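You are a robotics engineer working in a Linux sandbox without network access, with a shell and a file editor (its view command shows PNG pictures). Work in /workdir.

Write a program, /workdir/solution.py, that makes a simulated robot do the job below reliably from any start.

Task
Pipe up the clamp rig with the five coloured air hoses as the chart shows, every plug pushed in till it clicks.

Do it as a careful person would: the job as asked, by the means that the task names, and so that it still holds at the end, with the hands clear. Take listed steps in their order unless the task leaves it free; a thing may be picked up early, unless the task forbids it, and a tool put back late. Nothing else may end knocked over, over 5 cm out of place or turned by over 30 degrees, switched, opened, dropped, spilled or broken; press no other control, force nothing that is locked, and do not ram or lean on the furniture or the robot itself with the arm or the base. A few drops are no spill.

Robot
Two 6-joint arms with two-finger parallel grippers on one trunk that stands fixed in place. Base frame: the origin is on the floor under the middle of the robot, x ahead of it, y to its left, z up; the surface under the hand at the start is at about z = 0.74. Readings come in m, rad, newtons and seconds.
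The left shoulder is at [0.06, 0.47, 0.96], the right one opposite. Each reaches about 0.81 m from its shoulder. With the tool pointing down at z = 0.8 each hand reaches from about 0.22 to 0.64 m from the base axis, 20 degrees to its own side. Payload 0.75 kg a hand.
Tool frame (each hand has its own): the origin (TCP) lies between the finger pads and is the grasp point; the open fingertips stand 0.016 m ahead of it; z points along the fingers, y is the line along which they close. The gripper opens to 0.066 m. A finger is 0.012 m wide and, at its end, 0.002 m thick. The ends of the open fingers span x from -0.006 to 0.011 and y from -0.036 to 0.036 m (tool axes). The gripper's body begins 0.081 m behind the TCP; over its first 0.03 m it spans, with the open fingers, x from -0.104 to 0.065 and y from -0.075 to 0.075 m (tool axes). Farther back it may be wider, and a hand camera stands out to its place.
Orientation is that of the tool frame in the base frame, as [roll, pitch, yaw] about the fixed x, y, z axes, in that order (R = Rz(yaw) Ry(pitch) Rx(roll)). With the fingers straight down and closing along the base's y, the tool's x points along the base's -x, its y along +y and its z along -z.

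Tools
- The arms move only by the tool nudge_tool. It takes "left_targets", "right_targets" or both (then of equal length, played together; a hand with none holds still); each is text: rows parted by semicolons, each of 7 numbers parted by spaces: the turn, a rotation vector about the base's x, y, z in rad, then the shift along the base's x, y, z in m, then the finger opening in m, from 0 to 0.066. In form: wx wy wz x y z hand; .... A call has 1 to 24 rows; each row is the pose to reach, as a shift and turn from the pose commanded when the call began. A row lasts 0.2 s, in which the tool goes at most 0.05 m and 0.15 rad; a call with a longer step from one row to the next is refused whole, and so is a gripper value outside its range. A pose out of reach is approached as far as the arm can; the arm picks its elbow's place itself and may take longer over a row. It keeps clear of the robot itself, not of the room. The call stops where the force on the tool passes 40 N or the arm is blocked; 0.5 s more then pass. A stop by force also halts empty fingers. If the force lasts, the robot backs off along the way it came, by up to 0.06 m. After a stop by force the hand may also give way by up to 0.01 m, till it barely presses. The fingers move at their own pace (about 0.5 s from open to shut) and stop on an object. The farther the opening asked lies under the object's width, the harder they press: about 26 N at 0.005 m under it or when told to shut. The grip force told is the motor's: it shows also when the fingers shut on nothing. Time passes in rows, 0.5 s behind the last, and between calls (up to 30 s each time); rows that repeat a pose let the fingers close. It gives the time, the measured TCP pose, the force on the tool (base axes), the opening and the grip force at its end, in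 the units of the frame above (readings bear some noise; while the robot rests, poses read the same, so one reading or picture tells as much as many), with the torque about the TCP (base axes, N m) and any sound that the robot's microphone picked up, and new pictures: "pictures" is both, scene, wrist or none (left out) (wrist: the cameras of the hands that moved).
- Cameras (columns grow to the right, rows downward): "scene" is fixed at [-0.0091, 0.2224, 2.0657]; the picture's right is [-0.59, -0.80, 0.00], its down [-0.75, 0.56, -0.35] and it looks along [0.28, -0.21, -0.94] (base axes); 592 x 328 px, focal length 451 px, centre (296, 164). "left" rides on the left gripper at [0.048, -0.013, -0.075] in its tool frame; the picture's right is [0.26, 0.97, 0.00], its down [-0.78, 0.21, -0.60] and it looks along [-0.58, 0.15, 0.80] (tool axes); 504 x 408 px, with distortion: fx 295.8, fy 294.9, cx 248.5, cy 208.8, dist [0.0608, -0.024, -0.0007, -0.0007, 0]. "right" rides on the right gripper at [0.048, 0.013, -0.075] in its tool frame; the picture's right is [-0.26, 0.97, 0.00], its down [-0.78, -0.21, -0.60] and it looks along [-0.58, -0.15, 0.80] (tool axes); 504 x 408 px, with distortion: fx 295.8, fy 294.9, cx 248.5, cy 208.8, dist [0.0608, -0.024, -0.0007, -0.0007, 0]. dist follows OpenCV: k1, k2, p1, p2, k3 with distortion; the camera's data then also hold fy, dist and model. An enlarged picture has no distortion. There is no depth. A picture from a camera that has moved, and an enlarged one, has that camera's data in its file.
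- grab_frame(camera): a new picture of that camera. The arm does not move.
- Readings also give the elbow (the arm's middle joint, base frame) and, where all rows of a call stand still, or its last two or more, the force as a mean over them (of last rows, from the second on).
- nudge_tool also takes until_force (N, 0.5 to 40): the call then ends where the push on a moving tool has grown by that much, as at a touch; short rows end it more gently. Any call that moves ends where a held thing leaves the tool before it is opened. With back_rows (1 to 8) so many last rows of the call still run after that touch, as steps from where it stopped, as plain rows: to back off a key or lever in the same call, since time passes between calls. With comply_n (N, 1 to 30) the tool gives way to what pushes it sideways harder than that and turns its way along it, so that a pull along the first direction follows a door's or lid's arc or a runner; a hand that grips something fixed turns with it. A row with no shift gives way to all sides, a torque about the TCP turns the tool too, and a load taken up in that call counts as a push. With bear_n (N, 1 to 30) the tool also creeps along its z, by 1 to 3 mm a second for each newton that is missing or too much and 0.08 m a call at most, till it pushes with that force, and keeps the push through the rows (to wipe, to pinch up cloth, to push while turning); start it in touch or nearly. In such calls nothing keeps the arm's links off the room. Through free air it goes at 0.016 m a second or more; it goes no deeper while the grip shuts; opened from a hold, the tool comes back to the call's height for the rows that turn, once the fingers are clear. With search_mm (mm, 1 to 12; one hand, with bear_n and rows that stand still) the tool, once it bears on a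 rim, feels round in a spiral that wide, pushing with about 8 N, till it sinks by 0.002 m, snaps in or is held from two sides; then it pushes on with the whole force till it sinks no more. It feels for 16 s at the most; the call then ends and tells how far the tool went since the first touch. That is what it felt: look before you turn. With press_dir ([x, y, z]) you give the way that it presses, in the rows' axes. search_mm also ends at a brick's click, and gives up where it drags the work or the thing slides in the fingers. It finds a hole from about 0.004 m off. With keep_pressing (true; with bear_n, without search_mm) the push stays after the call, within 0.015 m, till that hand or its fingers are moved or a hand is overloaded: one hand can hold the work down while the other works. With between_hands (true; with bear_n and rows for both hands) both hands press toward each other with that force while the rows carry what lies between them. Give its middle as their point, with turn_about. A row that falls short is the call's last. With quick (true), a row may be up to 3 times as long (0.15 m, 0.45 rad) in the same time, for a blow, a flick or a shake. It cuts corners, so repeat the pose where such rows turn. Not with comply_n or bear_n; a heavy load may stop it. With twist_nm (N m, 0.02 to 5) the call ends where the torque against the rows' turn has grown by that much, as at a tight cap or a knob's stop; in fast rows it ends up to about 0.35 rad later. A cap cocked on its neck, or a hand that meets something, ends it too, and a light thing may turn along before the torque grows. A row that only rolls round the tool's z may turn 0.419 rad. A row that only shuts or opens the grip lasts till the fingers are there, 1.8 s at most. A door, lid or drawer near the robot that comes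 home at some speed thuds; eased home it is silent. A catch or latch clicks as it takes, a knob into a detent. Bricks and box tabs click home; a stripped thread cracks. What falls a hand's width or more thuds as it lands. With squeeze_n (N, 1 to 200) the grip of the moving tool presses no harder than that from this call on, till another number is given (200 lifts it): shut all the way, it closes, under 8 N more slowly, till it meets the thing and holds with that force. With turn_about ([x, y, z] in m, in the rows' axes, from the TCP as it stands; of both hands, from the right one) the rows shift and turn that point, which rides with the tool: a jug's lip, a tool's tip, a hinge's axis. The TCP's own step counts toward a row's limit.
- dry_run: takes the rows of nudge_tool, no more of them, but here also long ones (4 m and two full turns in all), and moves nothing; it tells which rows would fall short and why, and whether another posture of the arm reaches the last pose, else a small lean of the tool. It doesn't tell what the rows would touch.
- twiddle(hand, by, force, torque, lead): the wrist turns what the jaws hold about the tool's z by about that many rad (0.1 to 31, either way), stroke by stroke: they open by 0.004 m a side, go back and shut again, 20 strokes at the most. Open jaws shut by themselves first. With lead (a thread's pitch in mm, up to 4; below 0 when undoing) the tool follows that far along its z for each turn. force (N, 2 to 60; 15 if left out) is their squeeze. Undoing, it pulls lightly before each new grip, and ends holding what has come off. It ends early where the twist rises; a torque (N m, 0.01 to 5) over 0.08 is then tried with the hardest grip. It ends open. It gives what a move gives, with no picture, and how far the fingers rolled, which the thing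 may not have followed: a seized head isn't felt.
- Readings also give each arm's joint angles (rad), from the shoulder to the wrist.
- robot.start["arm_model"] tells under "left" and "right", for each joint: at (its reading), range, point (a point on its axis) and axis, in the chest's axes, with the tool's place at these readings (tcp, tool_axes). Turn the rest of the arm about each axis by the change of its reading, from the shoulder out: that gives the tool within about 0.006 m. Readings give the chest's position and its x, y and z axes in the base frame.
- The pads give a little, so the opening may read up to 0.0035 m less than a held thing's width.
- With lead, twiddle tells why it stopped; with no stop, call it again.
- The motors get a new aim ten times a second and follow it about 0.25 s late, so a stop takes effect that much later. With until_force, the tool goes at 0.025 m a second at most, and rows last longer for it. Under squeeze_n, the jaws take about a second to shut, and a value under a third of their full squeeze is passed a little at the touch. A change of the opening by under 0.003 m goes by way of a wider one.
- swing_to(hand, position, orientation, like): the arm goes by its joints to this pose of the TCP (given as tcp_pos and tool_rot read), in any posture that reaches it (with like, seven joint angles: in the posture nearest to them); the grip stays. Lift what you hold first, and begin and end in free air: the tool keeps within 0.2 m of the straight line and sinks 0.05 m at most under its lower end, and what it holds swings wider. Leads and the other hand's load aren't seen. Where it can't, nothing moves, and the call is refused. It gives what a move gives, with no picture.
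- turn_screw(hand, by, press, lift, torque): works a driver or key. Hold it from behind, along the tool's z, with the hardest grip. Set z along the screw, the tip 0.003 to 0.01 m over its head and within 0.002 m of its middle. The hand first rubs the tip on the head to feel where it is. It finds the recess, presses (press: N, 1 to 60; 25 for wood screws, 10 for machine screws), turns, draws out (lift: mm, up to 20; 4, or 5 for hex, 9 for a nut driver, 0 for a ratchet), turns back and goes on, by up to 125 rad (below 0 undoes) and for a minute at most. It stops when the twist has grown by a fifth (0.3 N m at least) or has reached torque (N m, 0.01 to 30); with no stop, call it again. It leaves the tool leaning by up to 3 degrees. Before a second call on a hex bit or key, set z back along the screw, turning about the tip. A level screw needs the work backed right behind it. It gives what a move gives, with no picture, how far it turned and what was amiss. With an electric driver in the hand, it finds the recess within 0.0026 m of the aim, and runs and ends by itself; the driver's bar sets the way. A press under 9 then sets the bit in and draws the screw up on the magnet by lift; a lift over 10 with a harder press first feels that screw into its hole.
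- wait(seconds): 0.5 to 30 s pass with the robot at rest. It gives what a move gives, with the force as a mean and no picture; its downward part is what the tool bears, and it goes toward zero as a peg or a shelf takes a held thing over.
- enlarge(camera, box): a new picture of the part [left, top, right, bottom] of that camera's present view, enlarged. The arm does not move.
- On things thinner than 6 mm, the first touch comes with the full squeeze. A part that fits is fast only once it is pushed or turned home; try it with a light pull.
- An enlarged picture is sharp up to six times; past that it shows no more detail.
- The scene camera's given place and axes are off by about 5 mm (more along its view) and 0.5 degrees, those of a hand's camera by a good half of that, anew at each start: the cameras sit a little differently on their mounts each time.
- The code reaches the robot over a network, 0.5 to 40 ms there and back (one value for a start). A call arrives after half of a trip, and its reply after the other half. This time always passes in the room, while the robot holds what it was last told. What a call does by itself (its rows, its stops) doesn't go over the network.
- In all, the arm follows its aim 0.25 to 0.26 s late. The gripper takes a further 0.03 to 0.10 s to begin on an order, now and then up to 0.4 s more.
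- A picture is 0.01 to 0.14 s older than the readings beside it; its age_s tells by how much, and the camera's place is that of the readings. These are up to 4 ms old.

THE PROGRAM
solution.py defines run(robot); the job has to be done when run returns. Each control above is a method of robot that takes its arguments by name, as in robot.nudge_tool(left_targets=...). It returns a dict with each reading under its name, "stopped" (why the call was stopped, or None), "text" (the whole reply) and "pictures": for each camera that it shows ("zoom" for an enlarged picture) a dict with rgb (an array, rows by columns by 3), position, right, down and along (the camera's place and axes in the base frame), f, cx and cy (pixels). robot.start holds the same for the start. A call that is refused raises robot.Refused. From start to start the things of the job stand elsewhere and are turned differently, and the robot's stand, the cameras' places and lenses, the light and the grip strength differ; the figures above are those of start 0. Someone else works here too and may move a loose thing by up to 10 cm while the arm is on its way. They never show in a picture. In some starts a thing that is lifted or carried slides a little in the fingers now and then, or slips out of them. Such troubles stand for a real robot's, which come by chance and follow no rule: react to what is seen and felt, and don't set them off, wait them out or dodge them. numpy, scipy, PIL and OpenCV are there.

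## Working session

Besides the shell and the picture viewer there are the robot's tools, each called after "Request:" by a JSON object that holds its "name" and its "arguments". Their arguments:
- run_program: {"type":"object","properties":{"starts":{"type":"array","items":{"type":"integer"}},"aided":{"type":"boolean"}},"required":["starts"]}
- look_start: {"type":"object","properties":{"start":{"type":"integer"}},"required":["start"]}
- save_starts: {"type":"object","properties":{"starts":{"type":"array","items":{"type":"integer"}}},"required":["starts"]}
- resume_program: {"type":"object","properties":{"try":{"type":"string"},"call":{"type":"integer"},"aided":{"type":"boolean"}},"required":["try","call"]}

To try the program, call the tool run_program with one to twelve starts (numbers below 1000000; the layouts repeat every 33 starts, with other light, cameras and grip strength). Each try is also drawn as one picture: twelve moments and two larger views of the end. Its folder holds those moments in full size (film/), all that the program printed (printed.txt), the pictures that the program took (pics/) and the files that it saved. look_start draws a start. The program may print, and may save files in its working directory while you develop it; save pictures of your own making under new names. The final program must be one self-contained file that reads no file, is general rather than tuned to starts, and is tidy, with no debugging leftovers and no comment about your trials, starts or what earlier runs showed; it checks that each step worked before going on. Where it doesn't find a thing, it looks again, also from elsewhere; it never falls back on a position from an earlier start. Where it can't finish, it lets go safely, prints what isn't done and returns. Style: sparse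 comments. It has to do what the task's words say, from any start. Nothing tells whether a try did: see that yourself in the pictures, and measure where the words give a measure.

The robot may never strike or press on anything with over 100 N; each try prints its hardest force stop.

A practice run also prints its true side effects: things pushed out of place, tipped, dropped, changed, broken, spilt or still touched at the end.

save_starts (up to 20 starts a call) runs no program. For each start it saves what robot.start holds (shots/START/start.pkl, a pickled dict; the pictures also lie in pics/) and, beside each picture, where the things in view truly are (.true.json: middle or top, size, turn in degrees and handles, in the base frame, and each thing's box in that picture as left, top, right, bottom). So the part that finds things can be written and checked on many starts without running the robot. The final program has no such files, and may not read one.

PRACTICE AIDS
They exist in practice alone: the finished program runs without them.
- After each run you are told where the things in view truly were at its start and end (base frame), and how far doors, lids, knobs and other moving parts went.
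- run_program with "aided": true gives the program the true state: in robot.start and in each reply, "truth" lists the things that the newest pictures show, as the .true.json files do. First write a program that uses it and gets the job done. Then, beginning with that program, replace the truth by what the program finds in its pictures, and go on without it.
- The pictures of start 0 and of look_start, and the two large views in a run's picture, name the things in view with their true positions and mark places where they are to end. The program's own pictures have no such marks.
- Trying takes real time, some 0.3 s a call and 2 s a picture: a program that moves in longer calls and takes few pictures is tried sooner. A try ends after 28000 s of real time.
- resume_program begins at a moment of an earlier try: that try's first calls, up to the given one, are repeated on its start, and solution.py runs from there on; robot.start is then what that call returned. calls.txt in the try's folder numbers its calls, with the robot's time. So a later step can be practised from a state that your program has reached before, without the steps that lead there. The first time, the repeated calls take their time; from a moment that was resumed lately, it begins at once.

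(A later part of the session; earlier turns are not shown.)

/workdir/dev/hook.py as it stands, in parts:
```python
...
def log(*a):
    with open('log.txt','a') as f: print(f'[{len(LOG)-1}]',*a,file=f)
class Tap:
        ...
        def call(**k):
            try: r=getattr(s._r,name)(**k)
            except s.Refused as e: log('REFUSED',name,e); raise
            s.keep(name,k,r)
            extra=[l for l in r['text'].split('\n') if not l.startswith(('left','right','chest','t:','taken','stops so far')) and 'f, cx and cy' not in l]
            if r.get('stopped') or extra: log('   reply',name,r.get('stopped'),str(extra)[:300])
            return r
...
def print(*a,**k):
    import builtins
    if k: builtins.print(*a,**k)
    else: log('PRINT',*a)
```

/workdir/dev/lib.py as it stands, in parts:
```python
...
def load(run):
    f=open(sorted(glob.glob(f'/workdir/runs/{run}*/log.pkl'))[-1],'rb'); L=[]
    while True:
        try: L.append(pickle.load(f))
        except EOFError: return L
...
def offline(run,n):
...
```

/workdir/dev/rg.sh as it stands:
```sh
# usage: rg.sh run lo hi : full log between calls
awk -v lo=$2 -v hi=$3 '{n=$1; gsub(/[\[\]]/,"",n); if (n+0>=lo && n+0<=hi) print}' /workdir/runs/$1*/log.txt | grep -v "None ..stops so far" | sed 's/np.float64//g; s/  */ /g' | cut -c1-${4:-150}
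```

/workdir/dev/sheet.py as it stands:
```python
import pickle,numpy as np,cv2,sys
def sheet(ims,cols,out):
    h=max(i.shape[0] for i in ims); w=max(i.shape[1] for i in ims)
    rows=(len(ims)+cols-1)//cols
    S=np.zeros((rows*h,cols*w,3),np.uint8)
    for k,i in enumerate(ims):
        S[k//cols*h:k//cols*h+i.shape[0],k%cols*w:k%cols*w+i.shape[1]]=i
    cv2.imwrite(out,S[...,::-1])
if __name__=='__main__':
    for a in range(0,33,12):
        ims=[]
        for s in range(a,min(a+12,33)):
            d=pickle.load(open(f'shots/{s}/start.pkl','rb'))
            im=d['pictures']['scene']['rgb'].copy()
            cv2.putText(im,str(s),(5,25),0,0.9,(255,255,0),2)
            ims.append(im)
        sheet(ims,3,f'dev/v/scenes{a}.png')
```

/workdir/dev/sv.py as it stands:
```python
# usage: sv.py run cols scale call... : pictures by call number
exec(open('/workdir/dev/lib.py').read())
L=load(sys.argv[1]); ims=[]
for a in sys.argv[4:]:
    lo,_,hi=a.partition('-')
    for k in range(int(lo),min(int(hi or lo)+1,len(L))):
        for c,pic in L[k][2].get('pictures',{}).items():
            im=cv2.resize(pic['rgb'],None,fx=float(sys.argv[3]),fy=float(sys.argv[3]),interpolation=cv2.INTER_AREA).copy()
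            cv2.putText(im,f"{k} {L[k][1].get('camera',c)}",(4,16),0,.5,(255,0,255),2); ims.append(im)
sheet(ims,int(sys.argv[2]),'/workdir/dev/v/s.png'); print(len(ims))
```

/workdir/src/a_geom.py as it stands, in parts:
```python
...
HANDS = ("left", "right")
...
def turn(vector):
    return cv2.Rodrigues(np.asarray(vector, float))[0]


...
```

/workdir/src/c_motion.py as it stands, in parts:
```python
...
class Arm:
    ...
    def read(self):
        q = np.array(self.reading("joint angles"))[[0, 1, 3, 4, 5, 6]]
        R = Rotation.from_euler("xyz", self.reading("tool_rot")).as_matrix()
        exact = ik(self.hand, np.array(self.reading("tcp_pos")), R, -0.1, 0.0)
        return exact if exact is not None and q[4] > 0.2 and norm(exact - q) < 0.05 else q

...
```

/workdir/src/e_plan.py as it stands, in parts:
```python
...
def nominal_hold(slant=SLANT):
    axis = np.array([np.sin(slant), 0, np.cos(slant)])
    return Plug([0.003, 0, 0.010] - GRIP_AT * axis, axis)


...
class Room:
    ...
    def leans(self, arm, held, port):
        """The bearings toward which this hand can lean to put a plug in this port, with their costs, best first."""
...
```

```bash
cd /workdir; sh dev/rg.sh 023_start0 200 326 170 | grep -v "tip run\|     tip \| tip \["
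```

```text
[204] DONE blue 323.5 [[0.517, -0.037, 0.8], [0.41, -0.017, 0.8]]
[204] == ('fetch', ['yellow', ['2', 'A']]) t 323.5 cpu 67
[204] find yellow 1 | [560.7 88.5 775.4] tilt 100 az 32 s=0.19 err [264.7 382.5 28.4] ttilt 90
[204] find yellow 1 | [ 305.3 -323.5 735.6] tilt 85 az 176 s=0.45 err [ 10.3 12.5 -11.4] ttilt 90 | [ 308.1 -284.4 744.1] tilt 81 az 173 s=0.45 err [12.1 9.6 -2.9] ttilt 
[204] find yellow 1 | [ 311.6 -323.7 760.8] tilt 85 az -179 s=0.57 err [16.6 12.3 13.8] ttilt 90 | [ 311.4 -283.6 760.1] tilt 84 az -180 s=0.57 err [15.4 10.4 13.1] ttilt
[208] find yellow 2 | [ 308.1 -286. 748.7] tilt 90 az 178 s=0.60 err [12.1 8. 1.7] ttilt 90 | [ 308.1 -327.8 748.7] tilt 89 az 179 s=0.59 err [13.1 8.2 1.7] ttilt 90 | [ 
[208] take right side [-0.03 0. 1. ] 50.0
[210] refind [ 309.1 -327.5 750.1] tilt 90 az 180 s=0.59 err [14.1 8.5 3.1] ttilt 90 moved [0.9 0.5 1.5]
[212] refind [ 308. -327.8 748.5] tilt 91 az 180 s=0.61 err [13. 8.2 1.5] ttilt 90 moved [-1.1 -0.2 -1.6]
[218] == ('hand_over', ['yellow']) t 349.9 cpu 80
[225] find yellow 2 | [ 333.6 -149.2 928.9] tilt 27 az -168 s=0.54 err [11.6 5.8 -1.1] ttilt 26
[225] take left side [-0.39 0.92 0.08] 50.0
[227] refind [ 332.9 -145.3 929.7] tilt 26 az -168 s=0.73 err [10.9 9.7 -0.3] ttilt 26 moved [-1. 4.2 0.6]
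[229] refind [ 333.1 -145.9 929. ] tilt 26 az -168 s=0.73 err [11.1 9.1 -1. ] ttilt 26 moved [ 0.2 -0.6 -0.6]
[233] == ('insert', ['yellow', ['2', 'A']]) t 378.5 cpu 89
[233] share [('right', '2', (-119.5)), ('left', 'A', (100.2))]
[238] socket [-0.9 0.4 1.2]
[248] reply nudge_tool None ['the right tool went since the first touch: [-0.0005, -0.0045, -0.0046]']
[250] enter -> True 2 [-1.3 -4.2 -6.4] [-3.5, -0.9, 1.6] 12
[255] push -> False 2 [ -0.1 -6.3 -12.5] [-6.2, -7.2, 22.6] 5
[255] PRINT yellow hose: the plug in the right hand didn't click into port 2
[255] == ('recover', "the plug in the right hand didn't click into port 2") t 421.0 cpu 91
[255] put_down right 13.3
[258] take right side [-0.49 -0.87 0. ] 50.0
[260] find yellow 1 | [523.5 -75.5 800.8] tilt 128 az -124 s=0.20 err [ 82.5 -58.5 29.8] ttilt 30
[260] PRINT yellow hose: the yellow plug is no longer where it was
[260] == ('recover', 'the yellow plug is no longer where it was') t 425.9 cpu 92
[264] == ('hand_over', ['yellow']) t 435.4 cpu 92
[271] find yellow 2 | [261.5 115.3 901.9] tilt 3 az -157 s=0.69 err [ 4.5 9.3 -3.1] ttilt 3
[271] take right side [-0.64 -0.77 0.04] 50.0
[273] refind [259.5 115.6 904.7] tilt 4 az -161 s=0.75 err [ 3.5 8.6 -1.3] ttilt 3 moved [-2. 0.3 2.6]
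[275] refind [259.7 115.7 904.3] tilt 4 az -158 s=0.77 err [ 3.7 8.7 -1.7] ttilt 3 moved [ 0.2 0.1 -0.4]
[279] == ('insert', ['yellow', ['2', 'A']]) t 467.0 cpu 101
[279] share [('right', '2', (-119.5)), ('left', 'A', (105.2))]
[284] socket [-1.1 0.9 1.1]
[295] enter -> True 2 [-0.8 -1.8 -6.5] [-0.4, 1.8, 7.1] 11
[299] reply nudge_tool None ['heard: snap']
[299] push -> True 2 [ -1.6 -3.1 -12.6] [4.1, 7.1, 15.3] 4
[302] reply nudge_tool stopped in row 6 (right hand): the force on the tool passed its limit at 40 N (the readings are from after the stop); the commanded pose is now the
[304] PRINT yellow hose: a move was stopped: stopped in row 6 (right hand): the force on the tool passed its limit at 40 N (the readings are from after the stop); the com
[304] == ('recover', 'a move was stopped: stopped in row 6 (right hand): the force on the tool passed its limit at 40 N (the readings are from after the stop); the comman
[304] put_down left 13.9
[314] reply nudge_tool stopped in row 4 (right hand): the force on the tool passed its limit at 40 N (the readings are from after the stop); the commanded pose is now the
[316] PRINT yellow hose: a move was stopped: stopped in row 4 (right hand): the force on the tool passed its limit at 40 N (the readings are from after the stop); the com
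[316] == ('recover', 'a move was stopped: stopped in row 4 (right hand): the force on the tool passed its limit at 40 N (the readings are from after the stop); the comman
[318] reply nudge_tool stopped in row 4 (right hand): the force on the tool passed its limit at 40 N (the readings are from after the stop); the commanded pose is now the
[320] PRINT yellow hose: a move was stopped: stopped in row 4 (right hand): the force on the tool passed its limit at 40 N (the readings are from after the stop); the com
[320] == ('recover', 'a move was stopped: stopped in row 4 (right hand): the force on the tool passed its limit at 40 N (the readings are from after the stop); the comman
[322] reply nudge_tool stopped in row 3 (right hand): the force on the tool passed its limit at 40 N (the readings are from after the stop); the commanded pose is now the
[324] PRINT yellow hose: a move was stopped: stopped in row 3 (right hand): the force on the tool passed its limit at 40 N (the readings are from after the stop); the com
[324] == ('recover', 'a move was stopped: stopped in row 3 (right hand): the force on the tool passed its limit at 40 N (the readings are from after the stop); the comman
[325] reply nudge_tool None ['heard: pop']
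[325] == ('fetch', ['yellow', ['A']]) t 541.3 cpu 110
```

View /workdir/runs/023_start0/film/07_473s.png

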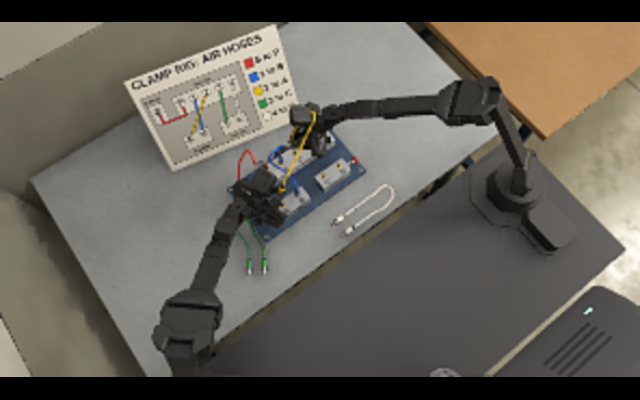

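```bash
cd /workdir; python3 dev/sv.py 023_start0 4 0.75 265-300
```

```text
8
```

View /workdir/dev/v/s.png

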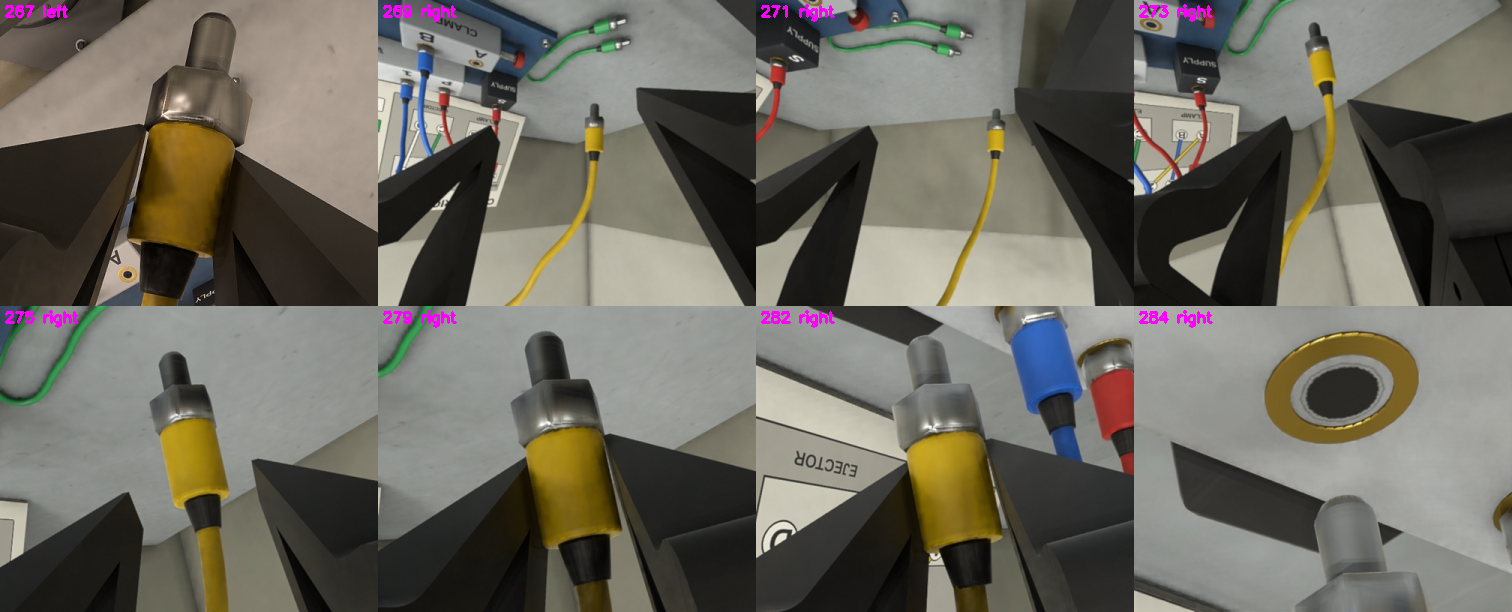

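```bash
cd /workdir; cat > dev/t30.py <<'E'
exec(open('/workdir/dev/lib.py').read())
import re
def rows(L,i,h):
    st=[r for _,_,r in L[:i] if 'left_tcp_pos' in r][-1]
    p=np.array(st[h+'_tcp_pos']);R=Rotation.from_euler('xyz',st[h+'_tool_rot']).as_matrix()
    t=L[i][1].get(h+'_targets')
    n=len((L[i][1].get('left_targets') or L[i][1].get('right_targets')).split(';'))
    if not t: return [(p,R)]*n
    X=np.array([[float(x) for x in r.split()] for r in t.split(';')])
    return [(p+x[3:6],turn(x[:3])@R) for x in X]
for run in sys.argv[1:]:
    L=load(run); txt=open(glob.glob(f'/workdir/runs/{run}/log.txt')[0]).read()
    for m in re.finditer(r"\[(\d+)\] == \('insert', \['(\w+)', \['\w', '\w'\]",txt):
        n=int(m.group(1)); i=n+1
        if L[i][0]!='nudge_tool' or not ('left_targets' in L[i][1] and 'right_targets' in L[i][1]): continue
        P={h:[] for h in HANDS}
        while L[i][0]=='nudge_tool' and 'left_targets' in L[i][1] and 'right_targets' in L[i][1]:
            for h in HANDS: P[h]+=rows(L,i,h)
            i+=1
        for h,o in (HANDS,HANDS[::-1]):
            out=[]
            N=len(P[h])
            if P[h][0][0][2]>1.05: continue
            for k in np.linspace(0,N-1,8).astype(int):
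                p,R=P[h][k]; d=(P[o][k][0]-p)@R
                up=-nominal_hold().axis; fw=np.cross([0,1,0],up)*1.0
                if fw[2]<0: fw=-fw
                out.append('%d,%d,%d'%(d@fw*100,d[1]*100,d@up*100))
            print(run[4:],n,m.group(2)[:3],h[0],N,'  '.join(out))
E
python3 dev/t30.py 023_start0 023_start8 023_start27 023_start3 023_start15 023_start20
```

```text
start0 76 red l 14 0,-12,14  1,-12,13  5,-11,10  9,-11,7  9,-7,5  10,-4,3  10,-3,0  9,-3,-3
start0 162 blu r 21 0,14,16  0,13,12  -1,13,8  -2,12,4  0,11,1  2,11,0  1,10,1  3,11,1
start0 233 yel l 18 1,-14,10  2,-9,7  3,-5,5  7,0,1  10,4,-1  12,9,-2  11,9,-2  13,7,-1
start0 279 yel r 21 0,9,18  -3,10,14  -5,12,9  -3,14,5  2,15,0  4,15,1  3,14,0  5,15,0
start8 76 red l 15 0,-17,7  2,-13,5  6,-10,2  9,-7,0  10,-7,1  10,-6,0  11,-6,0  11,-7,-1
start8 151 blu r 23 0,13,17  -1,12,12  -2,12,8  -2,11,4  0,10,1  3,10,0  1,9,2  4,9,2
start8 244 yel l 21 -1,-16,14  0,-13,12  1,-10,10  4,-6,9  9,-2,8  10,0,8  11,2,3  16,2,-3
start8 368 gre r 20 -11,14,4  -8,12,1  -5,12,-3  -2,13,-3  -2,12,-1  -1,12,0  -1,12,1  0,13,3
start8 487 whi r 29 -4,11,19  -6,10,11  -8,11,9  -5,13,7  -1,13,6  0,12,6  0,12,4  1,13,5
start27 76 red l 19 0,-14,15  0,-14,11  0,-15,6  1,-15,3  1,-13,2  0,-10,2  2,-5,1  8,-1,-1
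start27 192 blu r 31 -1,15,17  0,12,8  1,8,4  3,7,2  1,12,0  1,13,-1  0,12,-1  0,15,-1
start27 271 yel l 19 -1,-12,15  0,-9,12  3,-4,8  6,0,5  12,7,0  11,10,0  10,10,0  13,10,1
start27 461 gre r 28 -6,12,19  -6,13,13  -4,14,6  -2,15,1  -3,16,0  -3,14,0  -4,15,0  -4,17,0
start27 612 whi l 35 -6,-11,19  -7,-8,19  -7,-4,20  -5,-1,23  -2,1,26  1,9,24  10,12,14  17,4,0
start3 79 red l 18 2,-14,14  0,-14,12  0,-15,10  -2,-17,6  -3,-16,4  -2,-12,3  0,-10,1  5,-8,-2
start3 185 blu r 20 -2,14,15  -4,13,14  -4,12,12  -2,11,11  0,10,10  0,10,9  1,10,4  1,13,-1
start3 265 yel l 20 -2,-13,17  -1,-12,15  1,-9,11  7,-4,7  11,0,4  13,7,1  12,7,1  15,5,2
start3 409 gre r 19 -8,11,15  -7,11,12  -5,12,8  -3,12,6  -1,13,3  0,13,1  -1,13,2  0,14,2
start3 524 whi r 31 -7,5,21  -6,8,15  -2,10,9  0,11,4  -3,15,0  -2,14,1  -3,14,0  -2,16,1
start15 113 red l 17 1,-14,15  3,-13,12  5,-12,9  7,-12,5  11,-13,1  12,-13,0  12,-13,-1  9,-14,-6
start15 188 blu r 21 1,14,15  0,13,12  0,13,10  -3,13,6  -3,12,3  0,11,0  3,10,0  3,10,0
start15 261 yel l 19 3,-13,16  3,-10,12  4,-4,7  6,-1,4  12,5,0  14,7,-1  12,8,0  15,6,0
start15 341 gre r 21 0,17,12  1,14,8  1,12,4  1,11,2  0,12,1  -2,14,1  -2,14,1  -2,15,1
start15 474 whi l 23 0,-16,15  0,-19,10  0,-15,8  2,-8,8  7,-1,8  15,3,7  19,7,6  12,11,0
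start20 119 red l 29 -2,-15,17  -6,-14,16  -6,-15,15  -5,-18,13  -4,-19,12  0,-17,8  4,-14,1  8,-9,-3
start20 231 blu r 20 -3,10,19  -4,10,18  -7,10,17  -4,9,18  -1,8,19  5,8,20  2,8,11  0,12,2
start20 320 yel l 17 0,-13,16  1,-9,12  3,-5,8  7,0,5  14,6,1  12,6,1  11,6,1  14,4,2
start20 441 gre r 16 -4,11,16  -2,10,11  0,10,7  0,11,3  0,13,1  -1,12,2  -2,12,2  0,13,2
start20 528 whi r 17 2,9,18  1,9,14  0,10,11  -1,11,7  -4,14,3  -5,14,3  -6,14,3  -6,13,3
```

```bash
cd /workdir; sh dev/rg.sh 023_start8 132 190 150 | grep -v " tip \[\|tip run"; echo; sh dev/rg.sh 023_start8 470 530 150 | grep -v " tip \[\|tip run"; ls runs/023_start8/film
```

```text
[136] == ('hand_over', ['blue']) t 226.5 cpu 53
[143] find blue 2 | [319. 128.2 914.8] tilt 15 az 177 s=0.58 err [10. 5.2 -2.2] ttilt 14
[143] take right side [-0.33 -0.94 0.06] 50.0
[145] refind [317. 122.2 917.3] tilt 15 az 179 s=0.70 err [ 8. -0.8 0.3] ttilt 14 moved [-2. -6.1 2.8]
[147] refind [318. 126. 913.3] tilt 21 az -155 s=0.62 err [ 9. 3. -3.7] ttilt 14 moved [ 1.1 3.8 -4.1]
[151] == ('insert', ['blue', ['1', 'B']]) t 254.5 cpu 62
[151] share [('right', '1', (-117.2)), ('left', 'B', (105.9))]
[156] socket [-0.6 -1.1 -0. ]
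[167] reply nudge_tool stopped in row 2 (right hand): it sank and bears again, or is held from two sides; the commanded pose is now the measured one [
[169] enter -> True 1 [ -0.3 2.3 -10.3] [-6.5, -0.5, -5.7] 13
[175] reply nudge_tool None ['heard: snap']
[175] push -> True 1 [ -1.2 -1.3 -16.4] [5.3, 9.6, 12.4] 6
[178] reply nudge_tool stopped in row 7 (right hand): the force on the tool passed its limit at 40 N (the readings are from after the stop); the comma
[180] PRINT blue hose: a move was stopped: stopped in row 7 (right hand): the force on the tool passed its limit at 40 N (the readings are from after 
[180] == ('recover', 'a move was stopped: stopped in row 7 (right hand): the force on the tool passed its limit at 40 N (the readings are from after t
[184] == ('insert', ['blue', ['B']]) t 310.6 cpu 64
[184] share [('left', 'B', (105.9))]

[471] == ('hand_over', ['white']) t 811.2 cpu 213
[478] find white 2 | [359.1 192.3 885.6] tilt 12 az 102 s=0.46 err [12.1 5.3 -2.4] ttilt 14 | [405.7 72.6 992.3] tilt 155 az 19 s=0.20 err [ 58.7 -114
[478] take right side [-0.77 -0.63 -0.12] 50.0
[480] find white 1 | [356.1 186. 888.8] tilt 13 az 103 s=0.40 err [ 9.1 -1. 0.8] ttilt 14 | [349.5 175.1 908.8] tilt 138 az 13 s=0.25 err [ 2.5 -11.9 
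[480] refind [357.4 187.1 888.1] tilt 12 az 106 s=0.40 err [10.4 0.1 0.1] ttilt 14 moved [-2. -5.7 2.5]
[482] find white 1 | [354. 199.7 897.9] tilt 15 az 114 s=0.37 err [10. -4.3 -2.1] ttilt 17 | [333.9 151.6 917.3] tilt 84 az -36 s=0.28 err [-10.1 -52.
[482] refind [353.1 199.4 898.1] tilt 15 az 108 s=0.37 err [ 9.1 -4.6 -1.9] ttilt 17 moved [-4.3 12.3 10.1]
[487] == ('insert', ['white', ['4', 'D']]) t 845.0 cpu 227
[487] share [('right', '4', (-128.3)), ('left', 'D', (114.1))]
[495] socket None
[497] socket [-1.4 -0.8 0.2]
[504] enter -> True 4 [-0.8 -0.1 -5. ] [-0.6, 1.5, 7.0] 7
[509] reply nudge_tool None ['heard: snap']
[509] push -> True 4 [ -2. -1.6 -13.4] [2.0, 1.5, 13.9] 5
[512] reply nudge_tool stopped in row 7 (right hand): the force on the tool passed its limit at 40 N (the readings are from after the stop); the comma
[514] PRINT white hose: a move was stopped: stopped in row 7 (right hand): the force on the tool passed its limit at 40 N (the readings are from after
[514] == ('recover', 'a move was stopped: stopped in row 7 (right hand): the force on the tool passed its limit at 40 N (the readings are from after t
[517] reply nudge_tool stopped in row 5 (right hand): the force on the tool passed its limit at 40 N (the readings are from after the stop); the comma
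[519] PRINT white hose: a move was stopped: stopped in row 5 (right hand): the force on the tool passed its limit at 40 N (the readings are from after
[519] == ('recover', 'a move was stopped: stopped in row 5 (right hand): the force on the tool passed its limit at 40 N (the readings are from after t
[519] put_down left 13.6
[521] reply nudge_tool stopped in row 18 (left hand): the held thing left the tool; the commanded pose is now the measured one ['stopped in row 18 (le
[523] PRINT white hose: a move was stopped: stopped in row 18 (left hand): the held thing left the tool; the commanded pose is now the measured one
[523] == ('recover', 'a move was stopped: stopped in row 18 (left hand): the held thing left the tool; the commanded pose is now the measured one') t 
[523] put_down left 0.0
00_0s.png
01_39s.png
02_93s.png
03_148s.png
04_197s.png
05_327s.png
06_445s.png
07_664s.png
08_750s.png
09_881s.png
10_1099s.png
11_1218s.png
```

```bash
cd /workdir; f() { echo "--- $1 $2-$3"; sh dev/rg.sh 023_start$1 $2 $3 165 | grep -v " tip \[.*F \[\|tip run"; }; f 15 490 503; f 20 186 200; f 8 335 352; f 20 372 388; f 27 425 447; f 15 60 76
```

```text
--- 15 490-503
[490] reply nudge_tool None ['heard: snap']
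[490] push -> True 4 [ -1.6 -1.7 -12.3] [5.7, 3.9, 10.8] 5
[494] == ('insert', ['white', ['D']]) t 835.1 cpu 204
[494] share [('left', 'D', (119.0))]
[497] held left tip [22.9 -0.3 22.5] slant 54.3 y 0.6 s=0.40 w=13.9 | [ 411.3 -158.7 839.1] tilt 9 az 131 s=0.40 err [-4.7 5.3 2.1] ttilt 24
[499] held left tip [20.1 0.9 27.7] slant 63.6 y 1.2 s=0.59 w=13.9 | [ 416.3 -169.9 838.3] tilt 9 az 116 s=0.59 err [ 1.3 -1.9 1.3] ttilt 15
[499] PRINT white hose: the left arm can't reach that far
[499] == ('recover', "the left arm can't reach that far") t 841.9 cpu 205
[499] == ('insert', ['white', ['D']]) t 841.9 cpu 205
[499] share [('left', 'D', (139.0))]
[502] held left tip [20.9 0.3 25.7] slant 67.3 y 0.3 s=0.55 w=13.9 | [ 407.2 -160.7 830. ] tilt 5 az 146 s=0.55 err [ 2.2 -0.7 3. ] ttilt 6
--- 20 186-200
[187] held left tip [27.3 0.1 29.8] slant 50.6 y 0.8 s=0.59 w=13.5 | [ 234.6 195.9 1128.2] tilt 59 az 155 s=0.59 err [ 2.6 -0.1 2.2] ttilt 59
[191] find blue 2 | [354.1 203.9 908.1] tilt 13 az 141 s=0.62 err [ 8.1 12.9 -1.9] ttilt 14
[191] take right side [-0.34 -0.94 -0.09] 50.0
[193] refind [349. 196.1 909.8] tilt 12 az 138 s=0.67 err [ 3. 5.1 -0.2] ttilt 14 moved [-5.5 -8.1 1.5]
[195] find blue 1 | [348.4 219.9 916.3] tilt 16 az 166 s=0.39 err [ 2.4 24.9 -2.7] ttilt 13
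[195] refind [348.3 219.6 916.3] tilt 16 az 166 s=0.39 err [ 2.3 24.6 -2.7] ttilt 13 moved [-0.7 23.4 6.5]
[196] PRINT blue hose: the right arm can't reach that far
[196] == ('recover', "the right arm can't reach that far") t 349.0 cpu 91
[200] == ('hand_over', ['blue']) t 356.4 cpu 91
--- 8 335-352
[336] took tip [26.8 0. 30.7] slant 50.0 y 0.0 s=0.00 w=13.6 F 23.0
[338] held left tip [26.4 0.1 33.7] slant 52.6 y -0.9 s=0.50 w=13.6 | [327.7 95.9 776.6] tilt 95 az -122 s=0.50 err [ 7.7 -6.1 -3.4] ttilt 94
[339] == ('hand_over', ['green']) t 556.0 cpu 125
[342] held left tip [26.2 -0.5 30.3] slant 47.2 y -0.1 s=0.52 w=13.6 | [ 235.9 191.1 1127.9] tilt 55 az 175 s=0.52 err [ 6.9 -2.9 0.9] ttilt 60
[346] find green 2 | [297.4 235.7 949.1] tilt 57 az 173 s=0.37 err [9.4 6.7 1.1] ttilt 57
[346] take right side [-0.4 -0.91 0.14] 57.0
[348] refind [296.5 227.7 951.1] tilt 57 az 176 s=0.56 err [ 8.5 -1.3 3.1] ttilt 57 moved [-1.9 -5.9 0.6]
[348] PRINT green hose: the right arm can't reach that far
[348] == ('recover', "the right arm can't reach that far") t 577.5 cpu 131
[352] == ('hand_over', ['green']) t 585.1 cpu 131
--- 20 372-388
[376] find green 2 | [409.7 251. 743.6] tilt 77 az 110 s=0.45 err [ 4.7 -2. -6.4] ttilt 75 | [415.1 239.9 774.3] tilt 95 az -62 s=0.17 err [ 10.1 -13.1 24.3] ttilt 7
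[376] take left side [0.07 0.32 0.94] 64.0
[378] refind [409.1 255. 747.3] tilt 75 az 106 s=0.45 err [ 4.1 2. -2.7] ttilt 75 moved [-0.8 4.1 3.5]
[380] refind [409.3 254.7 750. ] tilt 70 az 106 s=0.50 err [4.3 1.7 0. ] ttilt 75 moved [ 0.2 -0.3 2.7]
[384] PRINT green hose: the plug in the left hand is not held
[384] == ('recover', 'the plug in the left hand is not held') t 654.5 cpu 165
[384] put_down left 27.9
--- 27 425-447
[426] find green 2 | [343.7 160.4 886.4] tilt 13 az 114 s=0.63 err [-2.3 5.4 -1.6] ttilt 14
[426] take right side [-0.76 -0.64 -0.06] 50.0
[428] refind [342.2 158.7 888.1] tilt 14 az 113 s=0.61 err [-3.8 3.7 0.1] ttilt 14 moved [-1.5 -1.8 2. ]
[430] refind [345.5 160.7 885. ] tilt 14 az 141 s=0.49 err [-0.5 5.7 -3. ] ttilt 14 moved [ 3.3 2. -3. ]
[434] PRINT green hose: the plug in the right hand is not held
[434] == ('recover', 'the plug in the right hand is not held') t 706.9 cpu 169
[434] put_down right 0.0
[438] reply nudge_tool None ['heard: thud']
[438] == ('hand_over', ['green']) t 716.3 cpu 169
[441] held left tip [31.8 -0.3 22.8] slant 63.5 y 0.1 s=0.42 w=13.2 | [ 233.6 195.5 1128.2] tilt 72 az 155 s=0.42 err [-5.4 -1.5 1.2] ttilt 74
[445] find green 2 | [373.9 220.5 839.2] tilt 10 az -161 s=0.42 err [ 10.9 38.5 -15.8] ttilt 12 | [390.5 232.1 846.2] tilt 127 az -4 s=0.17 err [27.5 50.1 -8.8] ttil
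[445] PRINT green hose: the hanging green plug can't be gripped
[445] == ('recover', "the hanging green plug can't be gripped") t 728.0 cpu 176
[446] == ('hand_over', ['green']) t 738.7 cpu 176
--- 15 60-76
[61] held right tip [25.9 0.4 29. ] slant 51.0 y 0.5 s=0.61 w=13.4 | [ 238.6 -197.5 1128.8] tilt 59 az -156 s=0.61 err [-0.4 0.5 1.8] ttilt 60
[65] find red 2 | [ 314.2 -117.2 920.9] tilt 14 az -170 s=0.56 err [-0.8 0.8 0.9] ttilt 14 | [ 406.1 -224.8 773. ] tilt 67 az -74 s=0.25 err [ 91.1 -106.8 -147. ] tt
[65] take left side [-0.33 0.94 0.05] 50.0
[67] refind [ 314.3 -116.3 920.8] tilt 15 az 179 s=0.65 err [-0.7 1.7 0.8] ttilt 14 moved [0.3 0.9 0.1]
[69] refind [ 313.8 -114.9 921.4] tilt 14 az -178 s=0.67 err [-1.2 3.1 1.4] ttilt 14 moved [-0.5 1.4 0.6]
[73] took tip [19.9 0. 22.1] slant 49.4 y 0.0 s=0.00 w=15.1 F 32.7
[74] held left tip [19.1 0. 22.5] slant 47.6 y 1.1 s=0.50 w=15.1 | [ 313.1 -115. 922.3] tilt 13 az -170 s=0.50 err [-1.9 3. 2.3] ttilt 13
[74] == ('insert', ['red', ['S', 'P']]) t 137.4 cpu 34
[74] PRINT red hose: the plug in the left hand can't be brought to its port
[74] == ('recover', "the plug in the left hand can't be brought to its port") t 137.4 cpu 35
[74] put_down left 15.1
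```

```bash
cd /workdir; cat > dev/sv2.py <<'E'
# usage: sv2.py cols scale run:call[-call] ...
exec(open('/workdir/dev/lib.py').read())
ims=[]; C={}
for a in sys.argv[3:]:
    run,_,a=a.partition(':')
    L=C.get(run) or C.setdefault(run,load(run))
    lo,_,hi=a.partition('-')
    for k in range(int(lo),min(int(hi or lo)+1,len(L))):
        for c,pic in L[k][2].get('pictures',{}).items():
            im=cv2.resize(pic['rgb'],(int(504*float(sys.argv[2])),int(408*float(sys.argv[2]))),interpolation=cv2.INTER_AREA).copy()
            cv2.putText(im,f"{run[9:]}/{k} {L[k][1].get('camera',c)[0]}",(4,16),0,.5,(255,0,255),2); ims.append(im)
sheet(ims,int(sys.argv[1]),'/workdir/dev/v/s.png'); print(len(ims))
E
python3 dev/sv2.py 5 0.6 023_start20:189-195 023_start20:374-380 023_start27:424-430 023_start27:443-445 023_start8:344-348 023_start8:476-482
```

```text
21
```

View /workdir/dev/v/s.png

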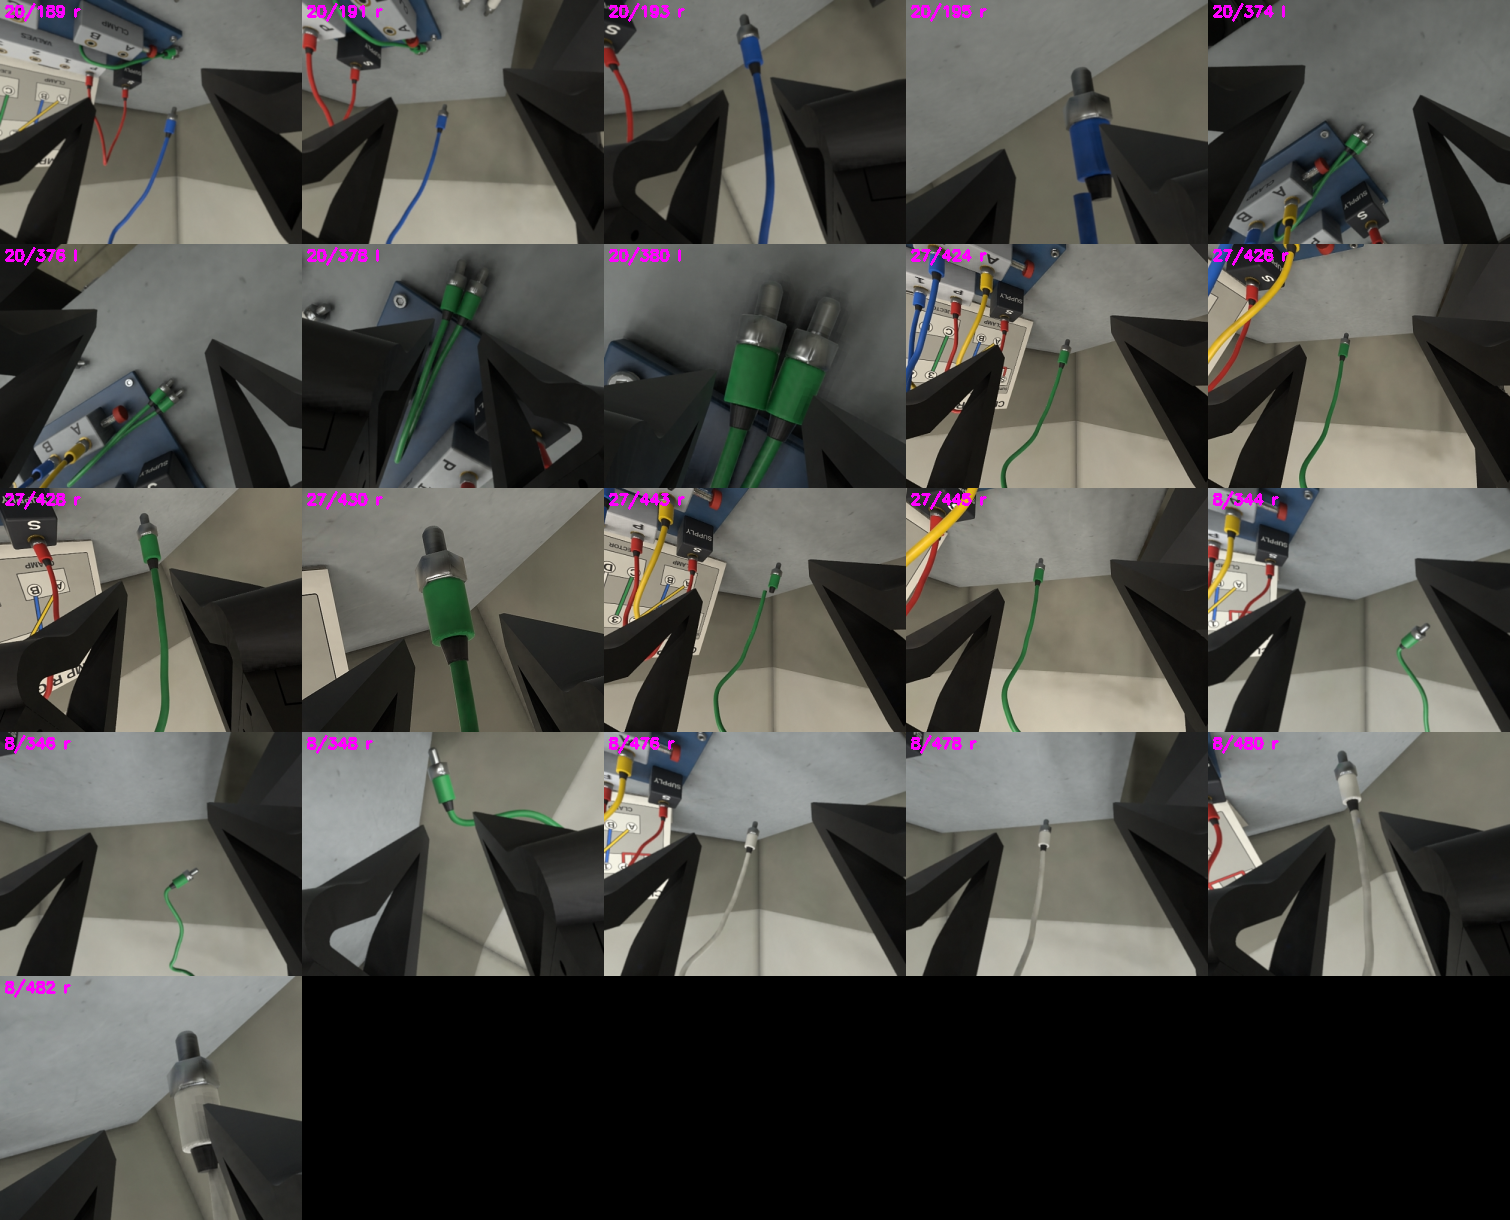

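```bash
cd /workdir; cat > dev/t31.py <<'E'
exec(open('/workdir/dev/lib.py').read())
import re
order=[('S','left'),('P','right'),('1','right'),('B','left'),('2','right'),('A','left'),('3','right'),('C','left'),('4','right'),('D','left')]
order=[order[i] for i in (1,0,2,3,4,5,6,7,8,9)]
col=dict(zip('SP1B2A3C4D','rrbbyyggww'))
for run in ('023_start0','023_start8','023_start27','023_start3','023_start15','023_start20'):
    txt=open(f'/workdir/runs/{run}/log.txt').read()
    n=int(re.search(r"\[(\d+)\] == \('fetch'",txt).group(1))
    job=offline(run,n); job.room.seated={}; print(run,job.cal.rig)
    out={s:[] for s in (50,57,62,67,72)}
    for port,h in order:
        for s in out:
            held=nominal_hold(np.radians(s)); held.centre[2]-=0.004
            o=job.room.leans(job.arms[h],held,port)
            out[s].append(f"{port}:{len(o):2d}/{o[0][0]:3.1f}" if o else f"{port}: -    ")
        job.room.seated[port]=col[port]
    for s in out: print(s,' '.join(out[s]))
E
python3 dev/t31.py
```

```text
023_start0 [ 0.527  -0.0718  0.0186]
50 P:18/0.3 S:28/0.3 1:22/0.3 B:27/0.3 2:23/0.3 A:28/0.3 3:27/0.3 C: 8/0.9 4:25/0.3 D: 2/3.6
57 P: -     S:30/0.2 1: 5/0.3 B:28/0.2 2: 3/1.4 A:25/0.2 3:16/0.2 C: 8/0.6 4:17/0.2 D: 2/2.9
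62 P: 1/2.2 S:29/0.2 1: 5/0.6 B:16/0.2 2: 2/0.8 A:24/0.1 3:15/0.1 C: 8/0.5 4:17/0.1 D: 1/2.7
67 P: 1/1.5 S:29/0.1 1: -     B:15/0.1 2: -     A:24/0.1 3:15/0.3 C: 9/0.4 4:16/0.1 D: 1/2.6
72 P: -     S:20/0.1 1: -     B:13/0.1 2: -     A:23/0.1 3:12/0.3 C: 8/0.4 4:15/0.1 D: 1/2.7
023_start8 [ 0.5224 -0.0891 -0.0074]
50 P:18/0.3 S:29/0.3 1:22/0.3 B:28/0.3 2:22/0.3 A:30/0.3 3:25/0.3 C:10/1.1 4:23/0.3 D: 1/5.5
57 P: -     S:30/0.2 1: 4/0.4 B:29/0.2 2: 2/1.8 A:26/0.2 3:16/0.2 C: 8/0.7 4:18/0.2 D: -    
62 P: -     S:29/0.1 1: 6/0.6 B:15/0.1 2: 2/1.1 A:24/0.1 3:16/0.1 C: 8/0.5 4:16/0.1 D: 1/2.8
67 P: 1/1.7 S:26/0.1 1: -     B:13/0.1 2: -     A:24/0.1 3:14/0.3 C: 8/0.4 4:16/0.1 D: 1/2.7
72 P: -     S:20/0.1 1: -     B:12/0.1 2: -     A:23/0.1 3:13/0.3 C: 8/0.5 4:15/0.1 D: -    
023_start27 [ 0.4665 -0.0818  0.0107]
50 P:22/0.3 S:28/0.3 1:27/0.3 B:28/0.3 2:23/0.3 A:27/0.3 3:24/0.3 C:13/0.7 4:25/0.3 D: 3/2.8
57 P: 1/2.1 S:32/0.2 1: 7/0.3 B:30/0.2 2: 1/1.3 A:23/0.2 3:11/0.2 C:10/0.4 4:18/0.2 D: 3/2.3
62 P: 2/1.4 S:30/0.1 1: 4/0.6 B:16/0.1 2: 1/1.3 A:23/0.2 3:11/0.1 C: 9/0.4 4:16/0.2 D: 2/2.2
67 P: 1/1.1 S:29/0.1 1: -     B:16/0.1 2: -     A:21/0.1 3:10/0.3 C: 9/0.3 4:15/0.1 D: 2/2.1
72 P: -     S:23/0.1 1: -     B:14/0.1 2: -     A:21/0.2 3: 9/0.3 C: 8/0.3 4:14/0.2 D: 1/2.5
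023_start3 [ 0.4639 -0.037  -0.0072]
50 P:16/0.3 S:28/0.3 1:22/0.3 B:28/0.3 2:25/0.3 A:30/0.3 3:27/0.3 C:17/0.4 4:24/0.3 D: 6/1.5
57 P: 1/1.8 S:31/0.2 1: 4/0.4 B:29/0.2 2: 4/1.4 A:25/0.2 3:16/0.2 C:14/0.3 4:19/0.2 D: 7/1.3
62 P: 2/1.7 S:30/0.2 1: 6/0.6 B:16/0.2 2: 1/10.4 A:23/0.2 3:16/0.1 C:13/0.3 4:18/0.1 D: 7/1.2
67 P: 1/1.4 S:28/0.1 1: -     B:16/0.1 2: -     A:22/0.2 3:15/0.2 C:12/0.2 4:17/0.1 D: 6/1.2
72 P: -     S:19/0.2 1: -     B:15/0.2 2: -     A:20/0.2 3:14/0.2 C:11/0.2 4:15/0.1 D: 5/1.2
023_start15 [ 0.5173 -0.0827  0.0023]
50 P:18/0.3 S:28/0.3 1:22/0.3 B:26/0.3 2:24/0.3 A:28/0.3 3:25/0.3 C: 9/1.0 4:25/0.3 D: 1/6.1
57 P: 1/2.4 S:29/0.2 1: 4/0.3 B:28/0.2 2: 1/1.7 A:25/0.2 3:16/0.2 C: 8/0.7 4:18/0.2 D: 2/3.0
62 P: -     S:29/0.1 1: 6/0.6 B:15/0.1 2: 2/1.1 A:24/0.1 3:16/0.1 C: 9/0.5 4:16/0.1 D: 1/2.7
67 P: 1/1.6 S:29/0.1 1: -     B:15/0.1 2: -     A:24/0.1 3:14/0.3 C: 8/0.4 4:15/0.1 D: 1/2.7
72 P: -     S:20/0.1 1: -     B:12/0.1 2: -     A:23/0.1 3:13/0.3 C: 8/0.5 4:15/0.1 D: 1/2.7
023_start20 [ 0.5204  0.0162 -0.0049]
50 P: 1/1.1 S:28/0.3 1:15/0.6 B:30/0.3 2:18/0.3 A:29/0.3 3:21/0.3 C:18/0.4 4:24/0.3 D:10/1.0
57 P: 3/2.0 S:31/0.2 1: 4/0.6 B:31/0.2 2: -     A:26/0.2 3:11/0.2 C:15/0.3 4:16/0.2 D: 9/0.9
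62 P: 1/2.8 S:30/0.1 1: 5/0.8 B:18/0.2 2: -     A:25/0.2 3:13/0.2 C:14/0.2 4:17/0.1 D: 9/0.8
67 P: 1/2.8 S:29/0.1 1: -     B:16/0.1 2: -     A:23/0.2 3:11/0.3 C:13/0.2 4:16/0.1 D: 8/0.7
72 P: -     S:19/0.1 1: -     B:15/0.2 2: -     A:20/0.2 3: 9/0.5 C:13/0.2 4:12/0.1 D: 7/0.7
```

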